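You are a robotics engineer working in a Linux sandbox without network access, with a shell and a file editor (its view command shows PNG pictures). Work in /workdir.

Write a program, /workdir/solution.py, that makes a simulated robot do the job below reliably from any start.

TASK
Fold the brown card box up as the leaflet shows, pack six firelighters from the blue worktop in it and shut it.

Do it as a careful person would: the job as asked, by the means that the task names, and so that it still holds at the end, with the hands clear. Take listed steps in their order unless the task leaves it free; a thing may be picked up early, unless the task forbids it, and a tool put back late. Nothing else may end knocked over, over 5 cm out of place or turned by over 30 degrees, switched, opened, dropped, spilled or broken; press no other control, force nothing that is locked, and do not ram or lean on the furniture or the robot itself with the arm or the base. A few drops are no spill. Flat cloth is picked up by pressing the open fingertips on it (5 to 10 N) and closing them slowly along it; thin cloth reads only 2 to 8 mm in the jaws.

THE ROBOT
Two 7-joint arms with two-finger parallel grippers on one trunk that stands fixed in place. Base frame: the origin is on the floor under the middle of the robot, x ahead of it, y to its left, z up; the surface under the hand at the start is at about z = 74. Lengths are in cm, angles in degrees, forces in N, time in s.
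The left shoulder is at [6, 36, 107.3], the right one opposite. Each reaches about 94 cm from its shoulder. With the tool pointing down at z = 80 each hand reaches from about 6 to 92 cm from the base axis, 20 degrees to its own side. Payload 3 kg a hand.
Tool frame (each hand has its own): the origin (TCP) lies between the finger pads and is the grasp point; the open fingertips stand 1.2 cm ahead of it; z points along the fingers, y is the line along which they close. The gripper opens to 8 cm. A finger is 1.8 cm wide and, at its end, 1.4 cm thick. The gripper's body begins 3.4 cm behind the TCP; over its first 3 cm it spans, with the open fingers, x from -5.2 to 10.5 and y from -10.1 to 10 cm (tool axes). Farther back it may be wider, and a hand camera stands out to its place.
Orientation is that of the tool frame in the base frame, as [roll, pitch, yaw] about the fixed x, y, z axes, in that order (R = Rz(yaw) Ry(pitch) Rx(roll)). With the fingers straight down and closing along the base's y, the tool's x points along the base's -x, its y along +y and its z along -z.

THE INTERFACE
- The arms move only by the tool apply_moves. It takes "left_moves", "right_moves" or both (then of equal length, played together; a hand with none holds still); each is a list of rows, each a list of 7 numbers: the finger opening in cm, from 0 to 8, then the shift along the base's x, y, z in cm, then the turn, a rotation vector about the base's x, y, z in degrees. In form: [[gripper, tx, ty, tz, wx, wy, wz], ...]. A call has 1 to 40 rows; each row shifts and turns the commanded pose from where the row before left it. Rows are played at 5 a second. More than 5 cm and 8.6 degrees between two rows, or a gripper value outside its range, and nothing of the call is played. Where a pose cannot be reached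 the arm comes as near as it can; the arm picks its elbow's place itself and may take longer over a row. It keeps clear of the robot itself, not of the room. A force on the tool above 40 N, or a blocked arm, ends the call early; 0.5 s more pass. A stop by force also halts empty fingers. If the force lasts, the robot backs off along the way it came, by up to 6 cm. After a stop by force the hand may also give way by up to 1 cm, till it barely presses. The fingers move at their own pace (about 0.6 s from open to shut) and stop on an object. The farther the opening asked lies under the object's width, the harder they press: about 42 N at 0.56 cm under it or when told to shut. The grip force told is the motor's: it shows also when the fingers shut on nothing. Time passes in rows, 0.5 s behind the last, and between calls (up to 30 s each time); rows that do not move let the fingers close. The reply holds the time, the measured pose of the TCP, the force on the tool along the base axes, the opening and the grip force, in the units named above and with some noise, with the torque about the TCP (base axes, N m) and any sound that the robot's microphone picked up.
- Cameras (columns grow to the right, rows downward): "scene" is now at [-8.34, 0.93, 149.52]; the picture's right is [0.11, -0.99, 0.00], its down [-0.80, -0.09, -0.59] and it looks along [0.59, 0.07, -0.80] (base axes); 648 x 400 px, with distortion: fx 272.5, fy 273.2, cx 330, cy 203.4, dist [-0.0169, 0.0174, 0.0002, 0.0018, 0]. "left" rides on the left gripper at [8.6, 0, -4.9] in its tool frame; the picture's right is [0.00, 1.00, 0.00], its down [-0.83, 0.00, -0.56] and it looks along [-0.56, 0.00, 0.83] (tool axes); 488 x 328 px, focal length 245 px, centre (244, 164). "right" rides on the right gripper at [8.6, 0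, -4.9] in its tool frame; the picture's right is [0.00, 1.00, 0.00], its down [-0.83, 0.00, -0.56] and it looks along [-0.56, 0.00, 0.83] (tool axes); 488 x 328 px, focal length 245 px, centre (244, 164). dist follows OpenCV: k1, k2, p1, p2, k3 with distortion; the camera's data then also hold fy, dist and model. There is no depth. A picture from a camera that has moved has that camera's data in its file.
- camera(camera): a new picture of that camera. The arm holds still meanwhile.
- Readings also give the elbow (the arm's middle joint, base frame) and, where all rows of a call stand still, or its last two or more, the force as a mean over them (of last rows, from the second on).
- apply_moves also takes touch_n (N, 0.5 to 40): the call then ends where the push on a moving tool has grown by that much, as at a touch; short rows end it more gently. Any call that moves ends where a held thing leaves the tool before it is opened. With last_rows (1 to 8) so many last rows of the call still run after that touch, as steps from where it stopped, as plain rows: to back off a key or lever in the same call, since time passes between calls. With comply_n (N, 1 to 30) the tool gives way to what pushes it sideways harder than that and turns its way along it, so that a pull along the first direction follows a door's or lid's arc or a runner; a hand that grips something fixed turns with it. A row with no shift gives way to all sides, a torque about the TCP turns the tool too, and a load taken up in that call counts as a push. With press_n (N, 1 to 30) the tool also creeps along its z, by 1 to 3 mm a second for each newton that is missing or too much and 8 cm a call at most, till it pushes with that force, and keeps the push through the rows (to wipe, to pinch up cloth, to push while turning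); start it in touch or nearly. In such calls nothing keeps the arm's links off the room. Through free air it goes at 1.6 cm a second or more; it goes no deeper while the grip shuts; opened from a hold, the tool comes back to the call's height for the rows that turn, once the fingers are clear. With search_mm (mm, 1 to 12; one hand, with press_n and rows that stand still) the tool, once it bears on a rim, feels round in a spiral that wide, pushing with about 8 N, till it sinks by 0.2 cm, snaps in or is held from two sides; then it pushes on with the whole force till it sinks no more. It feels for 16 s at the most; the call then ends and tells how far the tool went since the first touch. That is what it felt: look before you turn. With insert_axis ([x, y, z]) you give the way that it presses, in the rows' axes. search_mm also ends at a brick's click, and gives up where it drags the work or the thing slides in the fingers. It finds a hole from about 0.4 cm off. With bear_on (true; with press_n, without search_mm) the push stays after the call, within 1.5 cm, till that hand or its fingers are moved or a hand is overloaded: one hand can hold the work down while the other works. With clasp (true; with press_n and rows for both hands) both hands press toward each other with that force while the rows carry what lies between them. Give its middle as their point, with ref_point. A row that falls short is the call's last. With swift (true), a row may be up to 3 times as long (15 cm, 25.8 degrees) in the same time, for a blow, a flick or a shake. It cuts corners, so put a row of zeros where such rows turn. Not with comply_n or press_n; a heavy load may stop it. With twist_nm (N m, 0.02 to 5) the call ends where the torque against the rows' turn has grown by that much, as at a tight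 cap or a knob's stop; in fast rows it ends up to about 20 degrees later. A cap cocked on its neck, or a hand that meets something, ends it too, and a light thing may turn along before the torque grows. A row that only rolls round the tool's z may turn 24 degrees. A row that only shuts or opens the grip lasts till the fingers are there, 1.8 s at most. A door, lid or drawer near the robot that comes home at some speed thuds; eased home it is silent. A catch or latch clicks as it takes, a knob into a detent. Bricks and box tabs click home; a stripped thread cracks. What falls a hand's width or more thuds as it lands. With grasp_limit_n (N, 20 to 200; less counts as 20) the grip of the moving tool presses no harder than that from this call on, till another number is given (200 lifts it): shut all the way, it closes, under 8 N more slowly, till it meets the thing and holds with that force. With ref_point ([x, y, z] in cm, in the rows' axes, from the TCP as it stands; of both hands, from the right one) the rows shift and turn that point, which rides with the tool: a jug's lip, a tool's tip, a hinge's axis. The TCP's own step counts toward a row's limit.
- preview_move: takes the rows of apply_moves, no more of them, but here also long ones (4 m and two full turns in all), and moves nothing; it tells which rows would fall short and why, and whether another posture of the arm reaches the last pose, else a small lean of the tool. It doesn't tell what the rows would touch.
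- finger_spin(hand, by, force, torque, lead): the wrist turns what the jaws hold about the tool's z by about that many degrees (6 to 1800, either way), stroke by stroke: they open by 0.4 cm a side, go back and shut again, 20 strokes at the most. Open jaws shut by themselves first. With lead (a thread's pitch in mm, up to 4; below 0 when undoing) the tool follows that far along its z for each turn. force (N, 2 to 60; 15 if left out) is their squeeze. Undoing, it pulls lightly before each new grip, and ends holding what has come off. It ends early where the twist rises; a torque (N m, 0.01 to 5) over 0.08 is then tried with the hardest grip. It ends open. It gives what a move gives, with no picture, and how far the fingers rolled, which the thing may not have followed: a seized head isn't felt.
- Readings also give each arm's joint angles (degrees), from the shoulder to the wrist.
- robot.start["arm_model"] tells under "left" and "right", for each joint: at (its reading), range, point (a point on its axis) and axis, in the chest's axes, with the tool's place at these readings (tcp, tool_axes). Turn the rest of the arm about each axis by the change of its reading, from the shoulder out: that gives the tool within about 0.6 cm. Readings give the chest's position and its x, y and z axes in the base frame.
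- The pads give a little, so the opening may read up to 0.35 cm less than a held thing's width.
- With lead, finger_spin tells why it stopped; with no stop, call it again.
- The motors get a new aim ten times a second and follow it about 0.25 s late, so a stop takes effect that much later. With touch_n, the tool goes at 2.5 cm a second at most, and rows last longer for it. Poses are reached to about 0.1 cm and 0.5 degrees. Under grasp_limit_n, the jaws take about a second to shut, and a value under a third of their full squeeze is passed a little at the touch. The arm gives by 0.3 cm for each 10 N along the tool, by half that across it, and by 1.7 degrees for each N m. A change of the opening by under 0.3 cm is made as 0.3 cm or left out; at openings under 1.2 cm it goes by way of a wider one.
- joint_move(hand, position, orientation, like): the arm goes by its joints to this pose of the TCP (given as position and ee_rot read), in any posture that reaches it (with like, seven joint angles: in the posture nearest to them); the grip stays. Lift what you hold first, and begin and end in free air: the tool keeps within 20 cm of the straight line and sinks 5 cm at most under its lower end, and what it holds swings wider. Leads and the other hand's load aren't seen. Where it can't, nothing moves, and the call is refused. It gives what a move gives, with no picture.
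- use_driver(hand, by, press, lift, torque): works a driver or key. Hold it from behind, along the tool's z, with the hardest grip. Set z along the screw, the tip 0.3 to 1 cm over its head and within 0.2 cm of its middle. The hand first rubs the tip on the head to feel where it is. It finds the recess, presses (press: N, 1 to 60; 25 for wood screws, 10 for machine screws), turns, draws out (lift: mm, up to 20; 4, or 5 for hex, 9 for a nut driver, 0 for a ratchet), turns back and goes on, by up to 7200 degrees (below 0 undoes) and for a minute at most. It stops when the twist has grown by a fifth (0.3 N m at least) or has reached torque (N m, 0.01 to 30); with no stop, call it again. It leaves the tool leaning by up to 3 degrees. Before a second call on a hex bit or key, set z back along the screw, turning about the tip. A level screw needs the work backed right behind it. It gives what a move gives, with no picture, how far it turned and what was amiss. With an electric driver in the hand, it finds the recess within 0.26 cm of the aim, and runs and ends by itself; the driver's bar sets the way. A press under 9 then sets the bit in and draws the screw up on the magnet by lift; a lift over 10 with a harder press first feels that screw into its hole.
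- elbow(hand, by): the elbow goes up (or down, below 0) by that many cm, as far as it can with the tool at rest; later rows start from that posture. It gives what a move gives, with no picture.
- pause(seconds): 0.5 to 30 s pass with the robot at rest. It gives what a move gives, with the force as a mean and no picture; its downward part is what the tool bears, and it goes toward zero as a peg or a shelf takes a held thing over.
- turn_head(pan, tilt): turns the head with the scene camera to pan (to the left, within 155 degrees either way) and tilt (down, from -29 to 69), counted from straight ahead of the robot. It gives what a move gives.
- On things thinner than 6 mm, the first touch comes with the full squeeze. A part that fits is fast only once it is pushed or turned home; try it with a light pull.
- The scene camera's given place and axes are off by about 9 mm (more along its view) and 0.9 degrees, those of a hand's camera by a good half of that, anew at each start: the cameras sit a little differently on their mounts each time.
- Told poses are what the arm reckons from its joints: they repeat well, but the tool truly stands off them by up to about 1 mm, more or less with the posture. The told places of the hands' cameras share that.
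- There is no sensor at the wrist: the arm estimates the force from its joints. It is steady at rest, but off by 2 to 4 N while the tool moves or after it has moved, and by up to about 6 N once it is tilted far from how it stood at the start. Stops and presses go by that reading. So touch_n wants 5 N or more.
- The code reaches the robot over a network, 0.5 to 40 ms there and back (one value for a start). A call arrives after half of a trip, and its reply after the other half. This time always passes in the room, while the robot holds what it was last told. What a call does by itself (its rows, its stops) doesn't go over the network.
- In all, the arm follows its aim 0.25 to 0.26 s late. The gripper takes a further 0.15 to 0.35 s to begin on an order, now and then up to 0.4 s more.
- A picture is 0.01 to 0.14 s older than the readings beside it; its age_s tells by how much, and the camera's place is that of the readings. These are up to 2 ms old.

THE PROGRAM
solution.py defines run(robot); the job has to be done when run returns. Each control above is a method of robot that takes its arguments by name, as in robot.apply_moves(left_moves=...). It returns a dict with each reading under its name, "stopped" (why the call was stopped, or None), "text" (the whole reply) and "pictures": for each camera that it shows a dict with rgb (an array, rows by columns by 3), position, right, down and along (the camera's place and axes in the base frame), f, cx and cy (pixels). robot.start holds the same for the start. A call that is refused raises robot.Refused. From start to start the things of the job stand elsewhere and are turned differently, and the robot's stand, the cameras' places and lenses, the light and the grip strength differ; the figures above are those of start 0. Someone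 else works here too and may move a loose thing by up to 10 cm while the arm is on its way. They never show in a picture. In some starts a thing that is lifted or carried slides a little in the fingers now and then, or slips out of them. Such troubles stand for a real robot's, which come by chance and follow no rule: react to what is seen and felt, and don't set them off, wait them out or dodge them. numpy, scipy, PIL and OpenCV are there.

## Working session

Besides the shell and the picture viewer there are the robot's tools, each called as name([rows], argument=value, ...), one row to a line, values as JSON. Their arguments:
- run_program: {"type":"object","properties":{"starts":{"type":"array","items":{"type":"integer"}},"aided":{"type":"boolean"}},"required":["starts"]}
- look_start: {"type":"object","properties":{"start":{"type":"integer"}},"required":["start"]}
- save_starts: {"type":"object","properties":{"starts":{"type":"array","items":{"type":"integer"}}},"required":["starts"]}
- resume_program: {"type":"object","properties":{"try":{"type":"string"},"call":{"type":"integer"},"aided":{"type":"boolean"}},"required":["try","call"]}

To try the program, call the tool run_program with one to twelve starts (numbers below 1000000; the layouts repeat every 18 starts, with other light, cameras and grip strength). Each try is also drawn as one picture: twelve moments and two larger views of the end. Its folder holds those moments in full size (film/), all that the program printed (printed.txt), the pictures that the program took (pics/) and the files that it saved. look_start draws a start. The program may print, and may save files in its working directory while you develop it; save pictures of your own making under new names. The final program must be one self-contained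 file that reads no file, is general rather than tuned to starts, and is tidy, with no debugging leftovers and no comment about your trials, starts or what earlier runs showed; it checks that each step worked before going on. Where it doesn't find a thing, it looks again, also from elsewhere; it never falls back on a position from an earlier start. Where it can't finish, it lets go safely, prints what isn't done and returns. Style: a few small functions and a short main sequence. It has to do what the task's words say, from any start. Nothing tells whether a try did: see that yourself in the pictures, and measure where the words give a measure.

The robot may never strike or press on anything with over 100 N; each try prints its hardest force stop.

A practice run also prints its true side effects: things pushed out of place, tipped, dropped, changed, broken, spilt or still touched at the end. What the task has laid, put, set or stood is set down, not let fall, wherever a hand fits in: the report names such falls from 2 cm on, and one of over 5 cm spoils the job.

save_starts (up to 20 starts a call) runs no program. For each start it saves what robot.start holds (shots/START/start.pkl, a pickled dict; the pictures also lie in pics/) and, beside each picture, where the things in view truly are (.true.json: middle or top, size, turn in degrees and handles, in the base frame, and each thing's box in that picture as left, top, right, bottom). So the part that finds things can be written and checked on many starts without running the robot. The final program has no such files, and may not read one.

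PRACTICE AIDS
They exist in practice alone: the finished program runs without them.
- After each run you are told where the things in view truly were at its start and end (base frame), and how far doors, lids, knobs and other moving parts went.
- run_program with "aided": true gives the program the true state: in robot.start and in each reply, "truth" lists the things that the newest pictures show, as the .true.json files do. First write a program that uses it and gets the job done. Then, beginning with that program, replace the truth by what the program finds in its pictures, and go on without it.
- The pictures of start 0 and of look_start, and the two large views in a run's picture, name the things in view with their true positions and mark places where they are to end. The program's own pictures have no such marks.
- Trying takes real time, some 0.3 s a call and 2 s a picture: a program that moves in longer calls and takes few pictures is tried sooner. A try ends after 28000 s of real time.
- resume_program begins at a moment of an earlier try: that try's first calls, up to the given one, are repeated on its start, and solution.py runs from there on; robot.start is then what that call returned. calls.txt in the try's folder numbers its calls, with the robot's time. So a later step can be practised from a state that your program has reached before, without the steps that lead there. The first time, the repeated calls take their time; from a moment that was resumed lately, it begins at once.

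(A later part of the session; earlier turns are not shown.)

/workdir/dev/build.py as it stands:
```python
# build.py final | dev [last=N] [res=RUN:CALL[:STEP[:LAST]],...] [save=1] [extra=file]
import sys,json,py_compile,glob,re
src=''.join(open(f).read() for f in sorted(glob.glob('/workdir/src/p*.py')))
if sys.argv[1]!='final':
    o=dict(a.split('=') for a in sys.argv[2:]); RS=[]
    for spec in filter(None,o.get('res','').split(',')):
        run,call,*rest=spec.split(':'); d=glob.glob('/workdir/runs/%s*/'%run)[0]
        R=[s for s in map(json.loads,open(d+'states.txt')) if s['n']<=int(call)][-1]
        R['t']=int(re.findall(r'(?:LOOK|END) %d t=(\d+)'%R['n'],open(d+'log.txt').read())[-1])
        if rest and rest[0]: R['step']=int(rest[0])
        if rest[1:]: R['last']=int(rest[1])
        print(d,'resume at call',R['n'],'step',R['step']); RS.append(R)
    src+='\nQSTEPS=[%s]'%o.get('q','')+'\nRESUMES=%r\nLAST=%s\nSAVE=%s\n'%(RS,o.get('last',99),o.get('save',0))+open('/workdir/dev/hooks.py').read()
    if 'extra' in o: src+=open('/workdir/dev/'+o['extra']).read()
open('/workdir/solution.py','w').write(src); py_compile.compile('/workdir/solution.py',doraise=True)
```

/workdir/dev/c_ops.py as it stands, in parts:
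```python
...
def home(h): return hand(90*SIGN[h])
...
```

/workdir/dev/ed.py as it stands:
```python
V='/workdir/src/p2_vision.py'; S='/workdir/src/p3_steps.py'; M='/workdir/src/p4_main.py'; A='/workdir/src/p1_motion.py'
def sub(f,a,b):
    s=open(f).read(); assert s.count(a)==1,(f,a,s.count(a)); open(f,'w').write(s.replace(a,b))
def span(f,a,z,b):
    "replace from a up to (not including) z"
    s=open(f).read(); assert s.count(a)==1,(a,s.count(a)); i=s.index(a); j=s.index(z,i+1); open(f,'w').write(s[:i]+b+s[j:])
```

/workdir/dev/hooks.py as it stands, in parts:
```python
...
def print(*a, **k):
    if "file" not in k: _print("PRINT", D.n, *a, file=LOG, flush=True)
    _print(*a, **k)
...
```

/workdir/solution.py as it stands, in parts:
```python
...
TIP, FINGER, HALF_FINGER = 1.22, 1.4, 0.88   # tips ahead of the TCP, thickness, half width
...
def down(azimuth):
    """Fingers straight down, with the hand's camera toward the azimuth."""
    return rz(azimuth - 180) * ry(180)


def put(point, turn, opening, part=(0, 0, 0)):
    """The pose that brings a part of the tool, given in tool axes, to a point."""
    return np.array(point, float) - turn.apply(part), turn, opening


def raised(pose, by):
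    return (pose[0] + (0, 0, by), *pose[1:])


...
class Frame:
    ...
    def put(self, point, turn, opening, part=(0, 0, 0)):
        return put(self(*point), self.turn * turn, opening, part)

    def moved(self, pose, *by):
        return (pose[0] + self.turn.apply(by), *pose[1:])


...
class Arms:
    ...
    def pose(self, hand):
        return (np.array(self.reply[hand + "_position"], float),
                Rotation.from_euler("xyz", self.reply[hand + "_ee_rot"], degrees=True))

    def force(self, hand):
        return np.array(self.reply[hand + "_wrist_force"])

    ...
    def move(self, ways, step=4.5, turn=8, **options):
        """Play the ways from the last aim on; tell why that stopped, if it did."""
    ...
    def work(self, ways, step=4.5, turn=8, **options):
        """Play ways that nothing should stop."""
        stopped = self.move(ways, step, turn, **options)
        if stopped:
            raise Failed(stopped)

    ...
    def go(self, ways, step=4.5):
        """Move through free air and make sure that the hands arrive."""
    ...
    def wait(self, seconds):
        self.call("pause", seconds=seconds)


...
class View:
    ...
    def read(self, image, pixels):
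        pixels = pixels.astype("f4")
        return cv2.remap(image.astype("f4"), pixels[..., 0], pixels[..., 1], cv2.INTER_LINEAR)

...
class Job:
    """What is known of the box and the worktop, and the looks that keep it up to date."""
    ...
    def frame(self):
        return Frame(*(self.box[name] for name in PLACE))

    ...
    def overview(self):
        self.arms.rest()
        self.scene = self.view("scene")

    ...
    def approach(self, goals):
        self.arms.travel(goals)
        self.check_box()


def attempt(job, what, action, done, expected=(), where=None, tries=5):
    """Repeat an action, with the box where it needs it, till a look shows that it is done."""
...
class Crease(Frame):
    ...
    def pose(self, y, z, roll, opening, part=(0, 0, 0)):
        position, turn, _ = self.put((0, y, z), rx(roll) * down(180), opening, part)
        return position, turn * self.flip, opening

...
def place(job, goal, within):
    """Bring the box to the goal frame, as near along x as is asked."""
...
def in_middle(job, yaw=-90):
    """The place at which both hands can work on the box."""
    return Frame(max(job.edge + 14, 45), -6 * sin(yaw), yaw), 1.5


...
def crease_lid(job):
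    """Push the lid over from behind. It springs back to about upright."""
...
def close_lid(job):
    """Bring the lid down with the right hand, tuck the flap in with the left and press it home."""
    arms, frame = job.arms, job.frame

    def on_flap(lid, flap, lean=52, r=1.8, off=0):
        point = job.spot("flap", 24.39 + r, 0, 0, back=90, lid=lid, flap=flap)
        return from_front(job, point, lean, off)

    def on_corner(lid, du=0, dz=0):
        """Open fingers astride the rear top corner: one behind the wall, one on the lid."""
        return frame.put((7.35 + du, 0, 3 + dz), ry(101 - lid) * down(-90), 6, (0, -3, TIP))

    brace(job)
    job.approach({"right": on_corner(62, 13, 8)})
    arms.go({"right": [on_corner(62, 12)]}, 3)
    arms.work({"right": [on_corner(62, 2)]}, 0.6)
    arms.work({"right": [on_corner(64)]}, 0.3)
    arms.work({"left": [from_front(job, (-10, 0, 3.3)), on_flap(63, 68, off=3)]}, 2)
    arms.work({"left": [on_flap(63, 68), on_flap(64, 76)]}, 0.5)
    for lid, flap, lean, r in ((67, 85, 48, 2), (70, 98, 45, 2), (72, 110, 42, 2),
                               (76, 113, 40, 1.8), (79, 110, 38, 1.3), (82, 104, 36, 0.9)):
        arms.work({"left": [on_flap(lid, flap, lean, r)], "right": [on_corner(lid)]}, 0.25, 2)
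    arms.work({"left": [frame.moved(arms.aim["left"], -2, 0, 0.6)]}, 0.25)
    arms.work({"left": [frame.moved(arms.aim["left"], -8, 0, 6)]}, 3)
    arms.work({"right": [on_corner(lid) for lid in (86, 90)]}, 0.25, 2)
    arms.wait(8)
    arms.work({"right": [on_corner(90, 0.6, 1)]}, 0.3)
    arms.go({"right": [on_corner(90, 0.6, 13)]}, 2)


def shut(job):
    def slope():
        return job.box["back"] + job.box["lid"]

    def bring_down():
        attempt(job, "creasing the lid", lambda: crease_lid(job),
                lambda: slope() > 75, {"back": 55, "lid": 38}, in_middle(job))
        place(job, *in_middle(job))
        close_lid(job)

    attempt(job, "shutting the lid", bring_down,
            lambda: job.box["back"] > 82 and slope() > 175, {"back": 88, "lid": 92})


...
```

resume_program(try="079_start131", call=826, aided=true)

```text
start 131: the program ran to its end; ended at 1747 s after 60 calls; force stops 0; side effects: none; picture: runs/081_start131/film.png
truly, at the start (base frame, cm): brown card box middle [49.6, 12.4, 74.1], turned -109.0 degrees; firelighter middle [54.6, 40.4, 75.3], turned -25.0 degrees; brown card box inside top [49.7, 12.3, 74.3], turned -109.0 degrees; firelighter middle [43.0, -6.9, 75.3], turned 58.0 degrees; firelighter middle [63.8, 30.2, 75.3], turned 50.0 degrees; firelighter middle [42.1, 31.7, 75.3], turned -68.0 degrees; firelighter middle [58.3, -9.6, 75.3], turned 127.0 degrees; firelighter middle [49.3, -25.5, 75.3], turned 105.0 degrees; brown card box left front ear middle [44.5, 25.9, 74.1], turned to 0.0 degrees (shut 90.0, open 0.0); brown card box left side middle [53.2, 22.9, 74.1], turned to 0.0 degrees (shut 90.0, open 0.0); brown card box inner wall middle [36.7, 16.9, 74.1], turned to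 0.0 degrees (shut 90.0, open 0.0); brown card box wall top middle [38.8, 16.1, 74.1], turned to -0.0 degrees (shut 90.0, open 0.0); brown card box front wall middle [40.9, 15.4, 74.1], turned to -0.0 degrees (shut 90.0, open 0.0); brown card box right back ear middle [54.5, -1.0, 74.1], turned to 0.0 degrees (shut 90.0, open 0.0); brown card box right side middle [45.9, 1.9, 74.1], turned to 0.0 degrees (shut 90.0, open 0.0); brown card box right lid wing middle [63.3, -3.1, 74.1], turned to 0.0 degrees (shut 90.0, open 0.0)
truly, at the end (base frame, cm): brown card box inside top [45.0, 6.0, 74.3], turned -180.0 degrees; brown card box wall top middle [45.0, 13.0, 78.1], turned to 85.2 degrees (shut 90.0, open 0.0); brown card box lid middle [45.0, 5.5, 77.8], turned to 95.2 degrees (shut 90.0, open 0.0); brown card box inner wall middle [45.0, 12.7, 76.2], turned to 93.8 degrees (shut 90.0, open 0.0); brown card box lid flap middle [45.0, 12.2, 76.0], turned to 84.2 degrees (shut 90.0, open 0.0); brown card box front wall middle [45.0, 13.4, 76.1], turned to 89.2 degrees (shut 90.0, open 0.0); brown card box right lid wing middle [36.4, 5.6, 76.3], turned to 94.7 degrees (shut 90.0, open 0.0); brown card box left lid wing middle [53.7, 5.7, 76.3], turned to 90.1 degrees (shut 90.0, open 0.0); brown card box left side middle [54.2, 6.2, 76.1], turned to 89.7 degrees (shut 90.0, open 0.0); brown card box right side middle [35.8, 6.1, 76.1], turned to 89.5 degrees (shut 90.0, open 0.0)
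truly, parts that move: brown card box left front ear turns from 90 (shut) to 0 (open) degrees: 0 at the start, 0 to 0 on the way, 0 at the end; brown card box left side turns from 90 (shut) to 0 (open) degrees: 0 at the start, 0 to 89.7 on the way, 89.7 at the end; brown card box inner wall turns from 90 (shut) to 0 (open) degrees: 0 at the start, 0 to 93.8 on the way, 93.8 at the end; brown card box wall top turns from 90 (shut) to 0 (open) degrees: -0 at the start, -0 to 85.2 on the way, 85.2 at the end; brown card box front wall turns from 90 (shut) to 0 (open) degrees: -0 at the start, -0 to 89.2 on the way, 89.2 at the end; brown card box right back ear turns from 90 (shut) to 0 (open) degrees: 0 at the start, 0 to 89.3 on the way, 89.3 at the end; brown card box right side turns from 90 (shut) to 0 (open) degrees: 0 at the start, 0 to 89.5 on the way, 89.5 at the end; brown card box right lid wing turns from 90 (shut) to 0 (open) degrees: 0 at the start, 0 to 94.7 on the way, 94.7 at the end
pressed {'back wall': (87.5, 76.1), 'lid': (91.5, 78.2), 'right lid wing': (94.7, 76.7), 'lid flap': (87.8, 76.8)} F [ 0.2 -0.1  1.4]
held 8 {'back wall': (87.5, 76.1), 'lid': (91.9, 78.1), 'right lid wing': (94.7, 76.7), 'lid flap': (87.4, 76.7)} F [-1.1 -0.6  1.2]
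eased {'back wall': (87.4, 76.1), 'lid': (92.0, 78.1), 'right lid wing': (94.7, 76.7), 'lid flap': (87.4, 76.7)} F [-1.5 -0.7  0. ]
off {'lid': (92.0, 78.1), 'lid flap': (87.4, 76.7), 'back wall': (87.4, 76.1), 'right lid wing': (94.7, 76.7)} F [-0.8 -1.1 -0.1]
30 s {'lid': (92.0, 78.1), 'lid flap': (87.4, 76.7), 'back wall': (87.4, 76.1), 'right lid wing': (94.7, 76.7)} F [-1.  -1.2  0. ]
on 4.2 {'lid flap': (87.0, 76.6), 'lid': (92.4, 78.1), 'right lid wing': (94.7, 76.6), 'back wall': (87.4, 76.1), 'left lid wing': (90.1, 76.6)} F [-0.5 -0.2  2. ]
  left {'lid': (92.4, 78.1), 'lid flap': (87.0, 76.6), 'right lid wing': (94.7, 76.6), 'left lid wing': (90.1, 76.6)} F [-1.8 -0.8  0.5]
on 4.05 {'lid flap': (85.9, 76.3), 'lid': (93.6, 77.9), 'right lid wing': (94.7, 76.5), 'left lid wing': (90.1, 76.5)} F [ 1.1  1.3 -0.1]
  left {'lid': (93.6, 77.9), 'lid flap': (85.9, 76.3), 'right lid wing': (94.7, 76.5), 'left lid wing': (90.1, 76.5)} F [0.1 0.6 0.4]
on 3.9 {'lid flap': (84.7, 76.1), 'lid': (94.7, 77.8), 'right lid wing': (94.7, 76.4), 'left lid wing': (90.1, 76.4)} F [0.7 0.2 1.6]
  left {'lid': (94.8, 77.8), 'lid flap': (84.7, 76.1), 'left lid wing': (90.1, 76.4), 'right lid wing': (94.7, 76.4)} F [ 0.7 -0.4 -1.5]
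on 3.75 {'lid flap': (84.2, 76.0), 'lid': (95.2, 77.8), 'left lid wing': (90.1, 76.3), 'right lid wing': (94.7, 76.3)} F [-1.6 -0.1  1.5]
  left {'lid': (95.2, 77.8), 'lid flap': (84.2, 76.0), 'left lid wing': (90.1, 76.3), 'right lid wing': (94.7, 76.3)} F [-0.8 -1.  -0.1]
```

```bash
cd /workdir && python3 - <<'E'
exec(open('/workdir/dev/ed.py').read())
sub(S,'''def shut(job):
    def slope():
        return job.box["back"] + job.box["lid"]

    def bring_down():
        attempt(job, "creasing the lid", lambda: crease_lid(job),
                lambda: slope() > 75, {"back": 55, "lid": 38}, in_middle(job))
        place(job, *in_middle(job))
        close_lid(job)

    attempt(job, "shutting the lid", bring_down,
            lambda: job.box["back"] > 82 and slope() > 175, {"back": 88, "lid": 92})
''','''def press_flush(job):
    """Press the front of the tucked-in lid down till it is level with the walls."""
    on_top = job.frame.put((-4.5, 0, 4.15), down(0), 0, (0, 0, TIP))
    job.approach({"right": raised(on_top, 3.5)})
    job.arms.move({"right": [on_top]}, 0.2, touch_n=12)
    job.arms.wait(4)
    job.arms.go({"right": [raised(on_top, 8)]}, 2)


def shut(job):
    def slope():
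        return job.box["back"] + job.box["lid"]

    def shut_within(angle):
        return job.box["back"] > 82 and slope() > 180 - angle

    def bring_down():
        attempt(job, "creasing the lid", lambda: crease_lid(job),
                lambda: slope() > 75, {"back": 55, "lid": 38}, in_middle(job))
        attempt(job, "tucking the lid in", lambda: close_lid(job),
                lambda: shut_within(10), closed, in_middle(job), tries=1)
        press_flush(job)

    closed = {"back": 88, "lid": 92}
    attempt(job, "shutting the lid", bring_down, lambda: shut_within(5), closed)
''')
sub(S,'"""Bring the lid down with the right hand, tuck the flap in with the left and press it home."""','"""Bring the lid down with the right hand while the left tucks the flap in."""')
E
python3 dev/build.py final && cat >> solution.py <<'E'

def run(robot):
    job = Job(robot); arms = job.arms
    arms.aim["right"] = (*arms.pose("right"), 6); arms.aim["left"] = (*arms.pose("left"), 0)
    job.box.update(x=45.0, y=6.2, yaw=-90, back=88, lid=92)
    def look(tag):
        A = {}
        for c in ("scene", "right", "left"):
            for t in robot.camera(camera=c).get("truth", []):
                if "now" in t and any(k in t["name"] for k in ("lid", "back wall")): A[t["name"][15:]] = (round(t["now"], 1), round(t["centre"][2], 2))
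        print(tag, A, "F", arms.force("right"))
    arms.work({"right": [job.frame.moved(arms.aim["right"], 0.6, 0, 1)]}, 0.3)
    arms.go({"right": [job.frame.moved(arms.aim["right"], 0, 0, 12)]}, 2); job.overview(); look("off")
    press_flush(job); job.overview(); look("flush")
    close_lid(job); job.overview(); look("closed again")
    press_flush(job); job.overview(); look("flush again")
E
```

```text
Traceback (most recent call last):
  File "<stdin>", line 2, in <module>
  File "<string>", line 3, in sub
AssertionError: ('/workdir/src/p3_steps.py', 'def shut(job):\n    def slope():\n        return job.box["back"] + job.box["lid"]\n\n    def bring_down():\n        attempt(job, "creasing the lid", lambda: crease_lid(job),\n                lambda: slope() > 75, {"back": 55, "lid": 38}, in_middle(job))\n        place(job, *in_middle(job))\n        close_lid(job)\n\n    attempt(job, "shutting the lid", bring_down,\n            lambda: job.box["back"] > 82 and slope() > 175, {"back": 88, "lid": 92})\n', 0)
```

resume_program(try="079_start131", call=826, aided=true)

```text
start 131: the program crashed; ended at 1590 s after 8 calls; force stops 0; side effects: none; picture: runs/082_start131/film.png
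truly, at the start (base frame, cm): brown card box middle [49.6, 12.4, 74.1], turned -109.0 degrees; firelighter middle [54.6, 40.4, 75.3], turned -25.0 degrees; brown card box inside top [49.7, 12.3, 74.3], turned -109.0 degrees; firelighter middle [43.0, -6.9, 75.3], turned 58.0 degrees; firelighter middle [63.8, 30.2, 75.3], turned 50.0 degrees; firelighter middle [42.1, 31.7, 75.3], turned -68.0 degrees; firelighter middle [58.3, -9.6, 75.3], turned 127.0 degrees; firelighter middle [49.3, -25.5, 75.3], turned 105.0 degrees; brown card box left front ear middle [44.5, 25.9, 74.1], turned to 0.0 degrees (shut 90.0, open 0.0); brown card box left side middle [53.2, 22.9, 74.1], turned to 0.0 degrees (shut 90.0, open 0.0); brown card box inner wall middle [36.7, 16.9, 74.1], turned to 0.0 degrees (shut 90.0, open 0.0); brown card box wall top middle [38.8, 16.1, 74.1], turned to -0.0 degrees (shut 90.0, open 0.0); brown card box front wall middle [40.9, 15.4, 74.1], turned to -0.0 degrees (shut 90.0, open 0.0); brown card box right back ear middle [54.5, -1.0, 74.1], turned to 0.0 degrees (shut 90.0, open 0.0); brown card box right side middle [45.9, 1.9, 74.1], turned to 0.0 degrees (shut 90.0, open 0.0); brown card box right lid wing middle [63.3, -3.1, 74.1], turned to 0.0 degrees (shut 90.0, open 0.0)
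truly, at the end (base frame, cm): brown card box inside top [45.0, 6.0, 74.3], turned -180.0 degrees; brown card box wall top middle [44.9, 13.0, 78.1], turned to 85.2 degrees (shut 90.0, open 0.0); brown card box front wall middle [44.9, 13.4, 76.1], turned to 89.2 degrees (shut 90.0, open 0.0); brown card box lid flap middle [44.9, 12.2, 76.8], turned to 87.7 degrees (shut 90.0, open 0.0); brown card box inner wall middle [44.9, 12.6, 76.2], turned to 93.8 degrees (shut 90.0, open 0.0); brown card box lid middle [45.0, 5.5, 78.2], turned to 91.5 degrees (shut 90.0, open 0.0); brown card box left side middle [54.2, 6.2, 76.1], turned to 89.7 degrees (shut 90.0, open 0.0); brown card box right lid wing middle [36.4, 5.7, 76.7], turned to 94.7 degrees (shut 90.0, open 0.0); brown card box right side middle [35.8, 6.1, 76.1], turned to 88.7 degrees (shut 90.0, open 0.0)
truly, parts that move: brown card box left front ear turns from 90 (shut) to 0 (open) degrees: 0 at the start, 0 to 0 on the way, 0 at the end; brown card box left side turns from 90 (shut) to 0 (open) degrees: 0 at the start, 0 to 89.7 on the way, 89.7 at the end; brown card box inner wall turns from 90 (shut) to 0 (open) degrees: 0 at the start, 0 to 93.8 on the way, 93.8 at the end; brown card box wall top turns from 90 (shut) to 0 (open) degrees: -0 at the start, -0 to 85.2 on the way, 85.2 at the end; brown card box front wall turns from 90 (shut) to 0 (open) degrees: -0 at the start, -0 to 89.2 on the way, 89.2 at the end; brown card box right back ear turns from 90 (shut) to 0 (open) degrees: 0 at the start, 0 to 89.3 on the way, 89.3 at the end; brown card box right side turns from 90 (shut) to 0 (open) degrees: 0 at the start, 0 to 88.7 on the way, 88.7 at the end; brown card box right lid wing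 turns from 90 (shut) to 0 (open) degrees: 0 at the start, 0 to 94.7 on the way, 94.7 at the end
off {'lid flap': (87.7, 76.8), 'lid': (91.5, 78.2), 'right lid wing': (94.7, 76.7)} F [ 1.  -0.2  1.1]
Traceback (most recent call last):
  File "solution.py", line 1250, in run
    press_flush(job); job.overview(); look("flush")
    ^^^^^^^^^^^
NameError: name 'press_flush' is not defined
```

```bash
cd /workdir && grep -n "^def shut\|^def close_lid" src/*.py && sed -n '/^def run(robot):/,$p' solution.py | awk 'BEGIN{c=0} /^def run/{c++} c==2' > dev/probe_flush.py && python3 - <<'E'
exec(open('/workdir/dev/ed.py').read())
sub(M,'''def shut(job):
    def slope():
        return job.box["back"] + job.box["lid"]

    def bring_down():
        attempt(job, "creasing the lid", lambda: crease_lid(job),
                lambda: slope() > 75, {"back": 55, "lid": 38}, in_middle(job))
        place(job, *in_middle(job))
        close_lid(job)

    attempt(job, "shutting the lid", bring_down,
            lambda: job.box["back"] > 82 and slope() > 175, {"back": 88, "lid": 92})
''','''def press_flush(job):
    """Press the front of the tucked-in lid down till it is level with the walls."""
    on_top = job.frame.put((-4.5, 0, 4.15), down(0), 0, (0, 0, TIP))
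    job.approach({"right": raised(on_top, 3.5)})
    job.arms.move({"right": [on_top]}, 0.2, touch_n=12)
    job.arms.wait(4)
    job.arms.go({"right": [raised(on_top, 8)]}, 2)


def shut(job):
    def slope():
        return job.box["back"] + job.box["lid"]

    def shut_within(angle):
        return job.box["back"] > 82 and slope() > 180 - angle

    def bring_down():
        attempt(job, "creasing the lid", lambda: crease_lid(job),
                lambda: slope() > 75, {"back": 55, "lid": 38}, in_middle(job))
        attempt(job, "tucking the lid in", lambda: close_lid(job),
                lambda: shut_within(10), closed, in_middle(job), tries=1)
        press_flush(job)

    closed = {"back": 88, "lid": 92}
    attempt(job, "shutting the lid", bring_down, lambda: shut_within(5), closed)
''')
sub(M,'"""Bring the lid down with the right hand, tuck the flap in with the left and press it home."""','"""Bring the lid down with the right hand while the left tucks the flap in."""')
E
python3 dev/build.py final && grep -c press_flush solution.py && (echo; cat dev/probe_flush.py) >> solution.py && tail -18 solution.py
```

```text
src/p4_main.py:132:def close_lid(job):
src/p4_main.py:162:def shut(job):
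2
            return
    print("The box is folded, packed and shut.")

def run(robot):
    job = Job(robot); arms = job.arms
    arms.aim["right"] = (*arms.pose("right"), 6); arms.aim["left"] = (*arms.pose("left"), 0)
    job.box.update(x=45.0, y=6.2, yaw=-90, back=88, lid=92)
    def look(tag):
        A = {}
        for c in ("scene", "right", "left"):
            for t in robot.camera(camera=c).get("truth", []):
                if "now" in t and any(k in t["name"] for k in ("lid", "back wall")): A[t["name"][15:]] = (round(t["now"], 1), round(t["centre"][2], 2))
        print(tag, A, "F", arms.force("right"))
    arms.work({"right": [job.frame.moved(arms.aim["right"], 0.6, 0, 1)]}, 0.3)
    arms.go({"right": [job.frame.moved(arms.aim["right"], 0, 0, 12)]}, 2); job.overview(); look("off")
    press_flush(job); job.overview(); look("flush")
    close_lid(job); job.overview(); look("closed again")
    press_flush(job); job.overview(); look("flush again")
```

resume_program(try="079_start131", call=826, aided=true)

```text
start 131: the program ran to its end; ended at 1681 s after 58 calls; force stops 0; side effects: none; picture: runs/083_start131/film.png
truly, at the start (base frame, cm): brown card box middle [49.6, 12.4, 74.1], turned -109.0 degrees; firelighter middle [54.6, 40.4, 75.3], turned -25.0 degrees; brown card box inside top [49.7, 12.3, 74.3], turned -109.0 degrees; firelighter middle [43.0, -6.9, 75.3], turned 58.0 degrees; firelighter middle [63.8, 30.2, 75.3], turned 50.0 degrees; firelighter middle [42.1, 31.7, 75.3], turned -68.0 degrees; firelighter middle [58.3, -9.6, 75.3], turned 127.0 degrees; firelighter middle [49.3, -25.5, 75.3], turned 105.0 degrees; brown card box left front ear middle [44.5, 25.9, 74.1], turned to 0.0 degrees (shut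 90.0, open 0.0); brown card box left side middle [53.2, 22.9, 74.1], turned to 0.0 degrees (shut 90.0, open 0.0); brown card box inner wall middle [36.7, 16.9, 74.1], turned to 0.0 degrees (shut 90.0, open 0.0); brown card box wall top middle [38.8, 16.1, 74.1], turned to -0.0 degrees (shut 90.0, open 0.0); brown card box front wall middle [40.9, 15.4, 74.1], turned to -0.0 degrees (shut 90.0, open 0.0); brown card box right back ear middle [54.5, -1.0, 74.1], turned to 0.0 degrees (shut 90.0, open 0.0); brown card box right side middle [45.9, 1.9, 74.1], turned to 0.0 degrees (shut 90.0, open 0.0); brown card box right lid wing middle [63.3, -3.1, 74.1], turned to 0.0 degrees (shut 90.0, open 0.0)
truly, at the end (base frame, cm): brown card box inside top [45.1, 7.6, 74.3], turned -179.0 degrees; brown card box wall top middle [45.0, 14.7, 78.1], turned to 85.2 degrees (shut 90.0, open 0.0); brown card box front wall middle [45.0, 15.0, 76.1], turned to 89.2 degrees (shut 90.0, open 0.0); brown card box inner wall middle [45.0, 14.3, 76.2], turned to 93.7 degrees (shut 90.0, open 0.0); brown card box lid flap middle [45.0, 13.8, 76.6], turned to 86.2 degrees (shut 90.0, open 0.0); brown card box left side middle [54.3, 7.9, 76.1], turned to 89.7 degrees (shut 90.0, open 0.0); brown card box lid middle [45.1, 7.1, 78.1], turned to 93.0 degrees (shut 90.0, open 0.0); brown card box right lid wing middle [36.5, 7.3, 76.6], turned to 94.4 degrees (shut 90.0, open 0.0); brown card box right side middle [35.9, 7.7, 76.1], turned to 88.9 degrees (shut 90.0, open 0.0)
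truly, parts that move: brown card box left front ear turns from 90 (shut) to 0 (open) degrees: 0 at the start, 0 to 0 on the way, 0 at the end; brown card box left side turns from 90 (shut) to 0 (open) degrees: 0 at the start, 0 to 89.7 on the way, 89.7 at the end; brown card box inner wall turns from 90 (shut) to 0 (open) degrees: 0 at the start, 0 to 93.8 on the way, 93.7 at the end; brown card box wall top turns from 90 (shut) to 0 (open) degrees: -0 at the start, -0 to 85.2 on the way, 85.2 at the end; brown card box front wall turns from 90 (shut) to 0 (open) degrees: -0 at the start, -0 to 89.3 on the way, 89.2 at the end; brown card box right back ear turns from 90 (shut) to 0 (open) degrees: 0 at the start, 0 to 89.3 on the way, 89.3 at the end; brown card box right side turns from 90 (shut) to 0 (open) degrees: 0 at the start, 0 to 88.9 on the way, 88.9 at the end; brown card box right lid wing turns from 90 (shut) to 0 (open) degrees: 0 at the start, 0 to 94.7 on the way, 94.4 at the end
off {'lid flap': (87.7, 76.8), 'lid': (91.5, 78.2), 'right lid wing': (94.7, 76.7)} F [0.9 0.  0.5]
flush {'lid flap': (87.2, 76.6), 'lid': (92.2, 78.1), 'right lid wing': (94.7, 76.6)} F [-0.4  0.4  0.7]
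closed again {'lid flap': (87.0, 76.9), 'lid': (91.8, 78.2), 'right lid wing': (94.6, 76.8)} F [ 0.1  0.9 -0.9]
flush again {'lid flap': (86.2, 76.6), 'lid': (93.0, 78.1), 'right lid wing': (94.4, 76.6)} F [-1.3 -1.3  0.8]
```

```bash
cd /workdir && python3 dev/build.py final && cp -r src src_084 && cp solution.py solution_084.py && awk 'length>100' solution.py | wc -l && grep -c "^def run" solution.py && diff solution_079.py solution.py
```

```text
0
1
1166c1166
<     """Bring the lid down with the right hand, tuck the flap in with the left and press it home."""
---
>     """Bring the lid down with the right hand while the left tucks the flap in."""
1194a1195,1203
> def press_flush(job):
>     """Press the front of the tucked-in lid down till it is level with the walls."""
>     on_top = job.frame.put((-4.5, 0, 4.15), down(0), 0, (0, 0, TIP))
>     job.approach({"right": raised(on_top, 3.5)})
>     job.arms.move({"right": [on_top]}, 0.2, touch_n=12)
>     job.arms.wait(4)
>     job.arms.go({"right": [raised(on_top, 8)]}, 2)
> 
> 
1198a1208,1210
>     def shut_within(angle):
>         return job.box["back"] > 82 and slope() > 180 - angle
> 
1202,1203c1214,1216
<         place(job, *in_middle(job))
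<         close_lid(job)
---
>         attempt(job, "tucking the lid in", lambda: close_lid(job),
>                 lambda: shut_within(10), closed, in_middle(job), tries=1)
>         press_flush(job)
1205,1206c1218,1219
<     attempt(job, "shutting the lid", bring_down,
<             lambda: job.box["back"] > 82 and slope() > 175, {"back": 88, "lid": 92})
---
>     closed = {"back": 88, "lid": 92}
>     attempt(job, "shutting the lid", bring_down, lambda: shut_within(5), closed)
```

run_program(starts=[132,133,134,135,136,137,138,139,140,141,142,143])

```text
start 132: the program ran to its end; ended at 1759 s after 905 calls; force stops 0; side effects: none; picture: runs/084_start132/film.png
truly, at the start (base frame, cm): brown card box middle [53.0, -2.3, 74.1], turned -71.0 degrees; firelighter middle [63.0, 18.0, 75.3], turned 10.0 degrees; brown card box inside top [53.1, -2.2, 74.3], turned -71.0 degrees; firelighter middle [50.6, 16.1, 75.3], turned -88.0 degrees; firelighter middle [63.6, 24.9, 75.3], turned -76.0 degrees; firelighter middle [75.6, -21.0, 75.3], turned 178.0 degrees; firelighter middle [50.5, -23.9, 75.3], turned 73.0 degrees; firelighter middle [44.3, -31.2, 75.3], turned 84.0 degrees; brown card box left back ear middle [57.8, 11.2, 74.1], turned to 0.0 degrees (shut 90.0, open 0.0); brown card box left lid wing middle [66.5, 13.3, 74.1], turned to 0.0 degrees (shut 90.0, open 0.0); brown card box left side middle [49.3, 8.2, 74.1], turned to 0.0 degrees (shut 90.0, open 0.0); brown card box right front ear middle [48.0, -15.8, 74.1], turned to 0.0 degrees (shut 90.0, open 0.0); brown card box right side middle [56.7, -12.8, 74.1], turned to 0.0 degrees (shut 90.0, open 0.0); brown card box back wall middle [61.6, 0.7, 74.1], turned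 to -0.0 degrees (shut 90.0, open 0.0); brown card box lid middle [69.7, 3.6, 74.1], turned to 0.0 degrees (shut 90.0, open 0.0); brown card box right back ear middle [65.2, -9.7, 74.1], turned to 0.0 degrees (shut 90.0, open 0.0)
truly, at the end (base frame, cm): brown card box inside top [49.1, 6.2, 74.3], turned 180.0 degrees; brown card box wall top middle [49.1, 13.3, 78.1], turned to 86.9 degrees (shut 90.0, open 0.0); brown card box front wall middle [49.1, 13.6, 76.1], turned to 89.2 degrees (shut 90.0, open 0.0); brown card box inner wall middle [49.1, 12.9, 76.2], turned to 92.0 degrees (shut 90.0, open 0.0); brown card box lid flap middle [49.1, 12.4, 76.4], turned to 85.5 degrees (shut 90.0, open 0.0); brown card box lid middle [49.1, 5.7, 78.0], turned to 93.7 degrees (shut 90.0, open 0.0); brown card box left side middle [58.2, 6.4, 76.1], turned to 89.9 degrees (shut 90.0, open 0.0); brown card box right lid wing middle [40.5, 5.9, 76.5], turned to 93.7 degrees (shut 90.0, open 0.0); brown card box right side middle [39.9, 6.4, 76.1], turned to 89.2 degrees (shut 90.0, open 0.0)
truly, parts that move: brown card box left back ear turns from 90 (shut) to 0 (open) degrees: 0 at the start, -30.1 to 138.7 on the way, 89.3 at the end; brown card box left lid wing turns from 90 (shut) to 0 (open) degrees: 0 at the start, 0 to 159 on the way, 90.2 at the end; brown card box left side turns from 90 (shut) to 0 (open) degrees: 0 at the start, 0 to 148.7 on the way, 89.9 at the end; brown card box right front ear turns from 90 (shut) to 0 (open) degrees: 0 at the start, -33.5 to 139.9 on the way, 89.5 at the end; brown card box right side turns from 90 (shut) to 0 (open) degrees: 0 at the start, 0 to 149.7 on the way, 89.2 at the end; brown card box back wall turns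 from 90 (shut) to 0 (open) degrees: -0 at the start, -0.7 to 90.6 on the way, 86.8 at the end; brown card box lid turns from 90 (shut) to 0 (open) degrees: 0 at the start, -0.7 to 93.9 on the way, 93.7 at the end; brown card box right back ear turns from 90 (shut) to 0 (open) degrees: 0 at the start, -34.2 to 139.8 on the way, 89.2 at the end
moving the box: the box has been moved
moving the box: the box has been moved
raising the right side: the box has been moved
raising the right side: the box has been moved
raising the left wing: the box has been moved
raising the left wing: the box has been moved
raising the left wing: the box has been moved
The box is folded, packed and shut.

start 133: the program ran to its end; ended at 1656 s after 847 calls; force stops 0; side effects: none; picture: runs/084_start133/film.png
truly, at the start (base frame, cm): brown card box middle [50.7, -0.8, 74.1], turned -89.0 degrees; firelighter middle [53.0, 22.3, 75.3], turned 29.0 degrees; brown card box inside top [50.9, -0.8, 74.3], turned -89.0 degrees; firelighter middle [38.4, -24.3, 75.3], turned 92.0 degrees; firelighter middle [43.3, 19.4, 75.3], turned -62.0 degrees; firelighter middle [65.6, -23.8, 75.3], turned -169.0 degrees; firelighter middle [38.0, -33.2, 75.3], turned 148.0 degrees; firelighter middle [37.5, 27.9, 75.3], turned -32.0 degrees; brown card box left side middle [50.6, 10.3, 74.1], turned to 0.0 degrees (shut 90.0, open 0.0); brown card box left front ear middle [41.3, 10.1, 74.1], turned to 0.0 degrees (shut 90.0, open 0.0); brown card box left back ear middle [59.6, 10.4, 74.1], turned to 0.0 degrees (shut 90.0, open 0.0); brown card box front wall middle [41.6, -1.0, 74.1], turned to -0.0 degrees (shut 90.0, open 0.0); brown card box right back ear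 middle [59.9, -11.8, 74.1], turned to 0.0 degrees (shut 90.0, open 0.0); brown card box back wall middle [59.9, -0.7, 74.1], turned to -0.0 degrees (shut 90.0, open 0.0); brown card box wall top middle [39.3, -1.0, 74.1], turned to -0.0 degrees (shut 90.0, open 0.0); brown card box left lid wing middle [68.6, 9.6, 74.1], turned to 0.0 degrees (shut 90.0, open 0.0)
truly, at the end (base frame, cm): brown card box inside top [44.9, 5.8, 74.3], turned 180.0 degrees; brown card box wall top middle [44.9, 12.8, 78.1], turned to 85.9 degrees (shut 90.0, open 0.0); brown card box front wall middle [44.9, 13.1, 76.1], turned to 89.2 degrees (shut 90.0, open 0.0); brown card box inner wall middle [44.9, 12.4, 76.2], turned to 93.0 degrees (shut 90.0, open 0.0); brown card box lid flap middle [44.9, 12.0, 76.6], turned to 86.3 degrees (shut 90.0, open 0.0); brown card box left side middle [54.0, 5.9, 76.1], turned to 89.6 degrees (shut 90.0, open 0.0); brown card box lid middle [44.9, 5.2, 78.1], turned to 92.8 degrees (shut 90.0, open 0.0)
truly, parts that move: brown card box left side turns from 90 (shut) to 0 (open) degrees: 0 at the start, 0 to 149.4 on the way, 89.6 at the end; brown card box left front ear turns from 90 (shut) to 0 (open) degrees: 0 at the start, -32.3 to 139.4 on the way, 89.5 at the end; brown card box left back ear turns from 90 (shut) to 0 (open) degrees: 0 at the start, -33 to 141 on the way, 89.2 at the end; brown card box front wall turns from 90 (shut) to 0 (open) degrees: -0 at the start, -0.2 to 90.6 on the way, 89.2 at the end; brown card box right back ear turns from 90 (shut) to 0 (open) degrees: 0 at the start, -28.2 to 140.2 on the way, 89.2 at the end; brown card box back wall turns from 90 (shut) to 0 (open) degrees: -0 at the start, -0.3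 to 90.6 on the way, 86.7 at the end; brown card box wall top turns from 90 (shut) to 0 (open) degrees: -0 at the start, -0.1 to 97 on the way, 85.9 at the end; brown card box left lid wing turns from 90 (shut) to 0 (open) degrees: 0 at the start, 0 to 158.6 on the way, 90.1 at the end
The box is folded, packed and shut.

start 134: the program ran to its end; ended at 1668 s after 853 calls; force stops 1, the hardest at 40 N; side effects: none; picture: runs/084_start134/film.png
truly, at the start (base frame, cm): brown card box middle [47.5, -12.0, 74.1], turned -86.0 degrees; firelighter middle [51.2, -34.1, 75.3], turned 177.0 degrees; brown card box inside top [47.7, -12.0, 74.3], turned -86.0 degrees; firelighter middle [43.8, -31.4, 75.3], turned 69.0 degrees; firelighter middle [38.1, 9.4, 75.3], turned -52.0 degrees; firelighter middle [55.9, 7.3, 75.3], turned -18.0 degrees; firelighter middle [38.0, -41.0, 75.3], turned 79.0 degrees; firelighter middle [37.2, 20.0, 75.3], turned -52.0 degrees; brown card box right front ear middle [39.1, -23.7, 74.1], turned to 0.0 degrees (shut 90.0, open 0.0); brown card box right side middle [48.3, -23.1, 74.1], turned to 0.0 degrees (shut 90.0, open 0.0); brown card box left side middle [46.7, -0.9, 74.1], turned to 0.0 degrees (shut 90.0, open 0.0); brown card box left back ear middle [55.7, -0.3, 74.1], turned to 0.0 degrees (shut 90.0, open 0.0); brown card box left front ear middle [37.5, -1.6, 74.1], turned to 0.0 degrees (shut 90.0, open 0.0); brown card box right back ear middle [57.3, -22.4, 74.1], turned to 0.0 degrees (shut 90.0, open 0.0); brown card box front wall middle [38.4, -12.6, 74.1], turned to -0.0 degrees (shut 90.0, open 0.0); brown card box wall top middle [36.1, -12.8, 74.1], turned to -0.0 degrees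 (shut 90.0, open 0.0)
truly, at the end (base frame, cm): brown card box inside top [44.9, 5.9, 74.3], turned -179.0 degrees; brown card box wall top middle [44.8, 12.9, 78.1], turned to 86.2 degrees (shut 90.0, open 0.0); brown card box front wall middle [44.8, 13.3, 76.1], turned to 89.2 degrees (shut 90.0, open 0.0); brown card box inner wall middle [44.8, 12.6, 76.2], turned to 92.7 degrees (shut 90.0, open 0.0); brown card box lid flap middle [44.8, 12.1, 76.5], turned to 85.9 degrees (shut 90.0, open 0.0); brown card box left side middle [54.0, 6.2, 76.1], turned to 91.4 degrees (shut 90.0, open 0.0); brown card box lid middle [44.9, 5.4, 78.0], turned to 93.3 degrees (shut 90.0, open 0.0)
truly, parts that move: brown card box right front ear turns from 90 (shut) to 0 (open) degrees: 0 at the start, -30.9 to 140.5 on the way, 89.5 at the end; brown card box right side turns from 90 (shut) to 0 (open) degrees: 0 at the start, 0 to 149 on the way, 89.2 at the end; brown card box left side turns from 90 (shut) to 0 (open) degrees: 0 at the start, 0 to 148.5 on the way, 91.4 at the end; brown card box left back ear turns from 90 (shut) to 0 (open) degrees: 0 at the start, -29.6 to 140 on the way, 89.3 at the end; brown card box left front ear turns from 90 (shut) to 0 (open) degrees: 0 at the start, -28.9 to 141.2 on the way, 89.5 at the end; brown card box right back ear turns from 90 (shut) to 0 (open) degrees: 0 at the start, -31.6 to 140.6 on the way, 89.2 at the end; brown card box front wall turns from 90 (shut) to 0 (open) degrees: -0 at the start, -0.7 to 90.5 on the way, 89.2 at the end; brown card box wall top turns from 90 (shut) to 0 (open) degrees: -0 at the start, -0 to 97.7 on the way, 86.2 at the end
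moving the box: stopped in row 16 (right hand): the force on the tool passed its limit at 40 N (the readings are from after the stop); the commanded pose is now the measured one
The box is folded, packed and shut.

start 135: the program ran to its end; ended at 1624 s after 845 calls; force stops 1, the hardest at 40 N; side effects: none; picture: runs/084_start135/film.png
truly, at the start (base frame, cm): brown card box middle [48.0, -7.9, 74.1], turned -91.0 degrees; firelighter middle [53.5, 17.8, 75.3], turned -3.0 degrees; brown card box inside top [48.2, -7.9, 74.3], turned -91.0 degrees; firelighter middle [34.3, 18.5, 75.3], turned -32.0 degrees; firelighter middle [42.8, 11.0, 75.3], turned -101.0 degrees; firelighter middle [34.5, -40.5, 75.3], turned 128.0 degrees; firelighter middle [45.5, -29.5, 75.3], turned 167.0 degrees; firelighter middle [35.5, -32.3, 75.3], turned 89.0 degrees; brown card box left side middle [48.3, 3.2, 74.1], turned to 0.0 degrees (shut 90.0, open 0.0); brown card box left back ear middle [57.3, 3.0, 74.1], turned to 0.0 degrees (shut 90.0, open 0.0); brown card box left front ear middle [39.0, 3.4, 74.1], turned to 0.0 degrees (shut 90.0, open 0.0); brown card box left lid wing middle [66.2, 1.8, 74.1], turned to 0.0 degrees (shut 90.0, open 0.0); brown card box back wall middle [57.1, -8.1, 74.1], turned to -0.0 degrees (shut 90.0, open 0.0); brown card box lid middle [65.7, -8.3, 74.1], turned to 0.0 degrees (shut 90.0, open 0.0); brown card box front wall middle [38.9, -7.7, 74.1], turned to -0.0 degrees (shut 90.0, open 0.0); brown card box wall top middle [36.6, -7.7, 74.1], turned to -0.0 degrees (shut 90.0, open 0.0)
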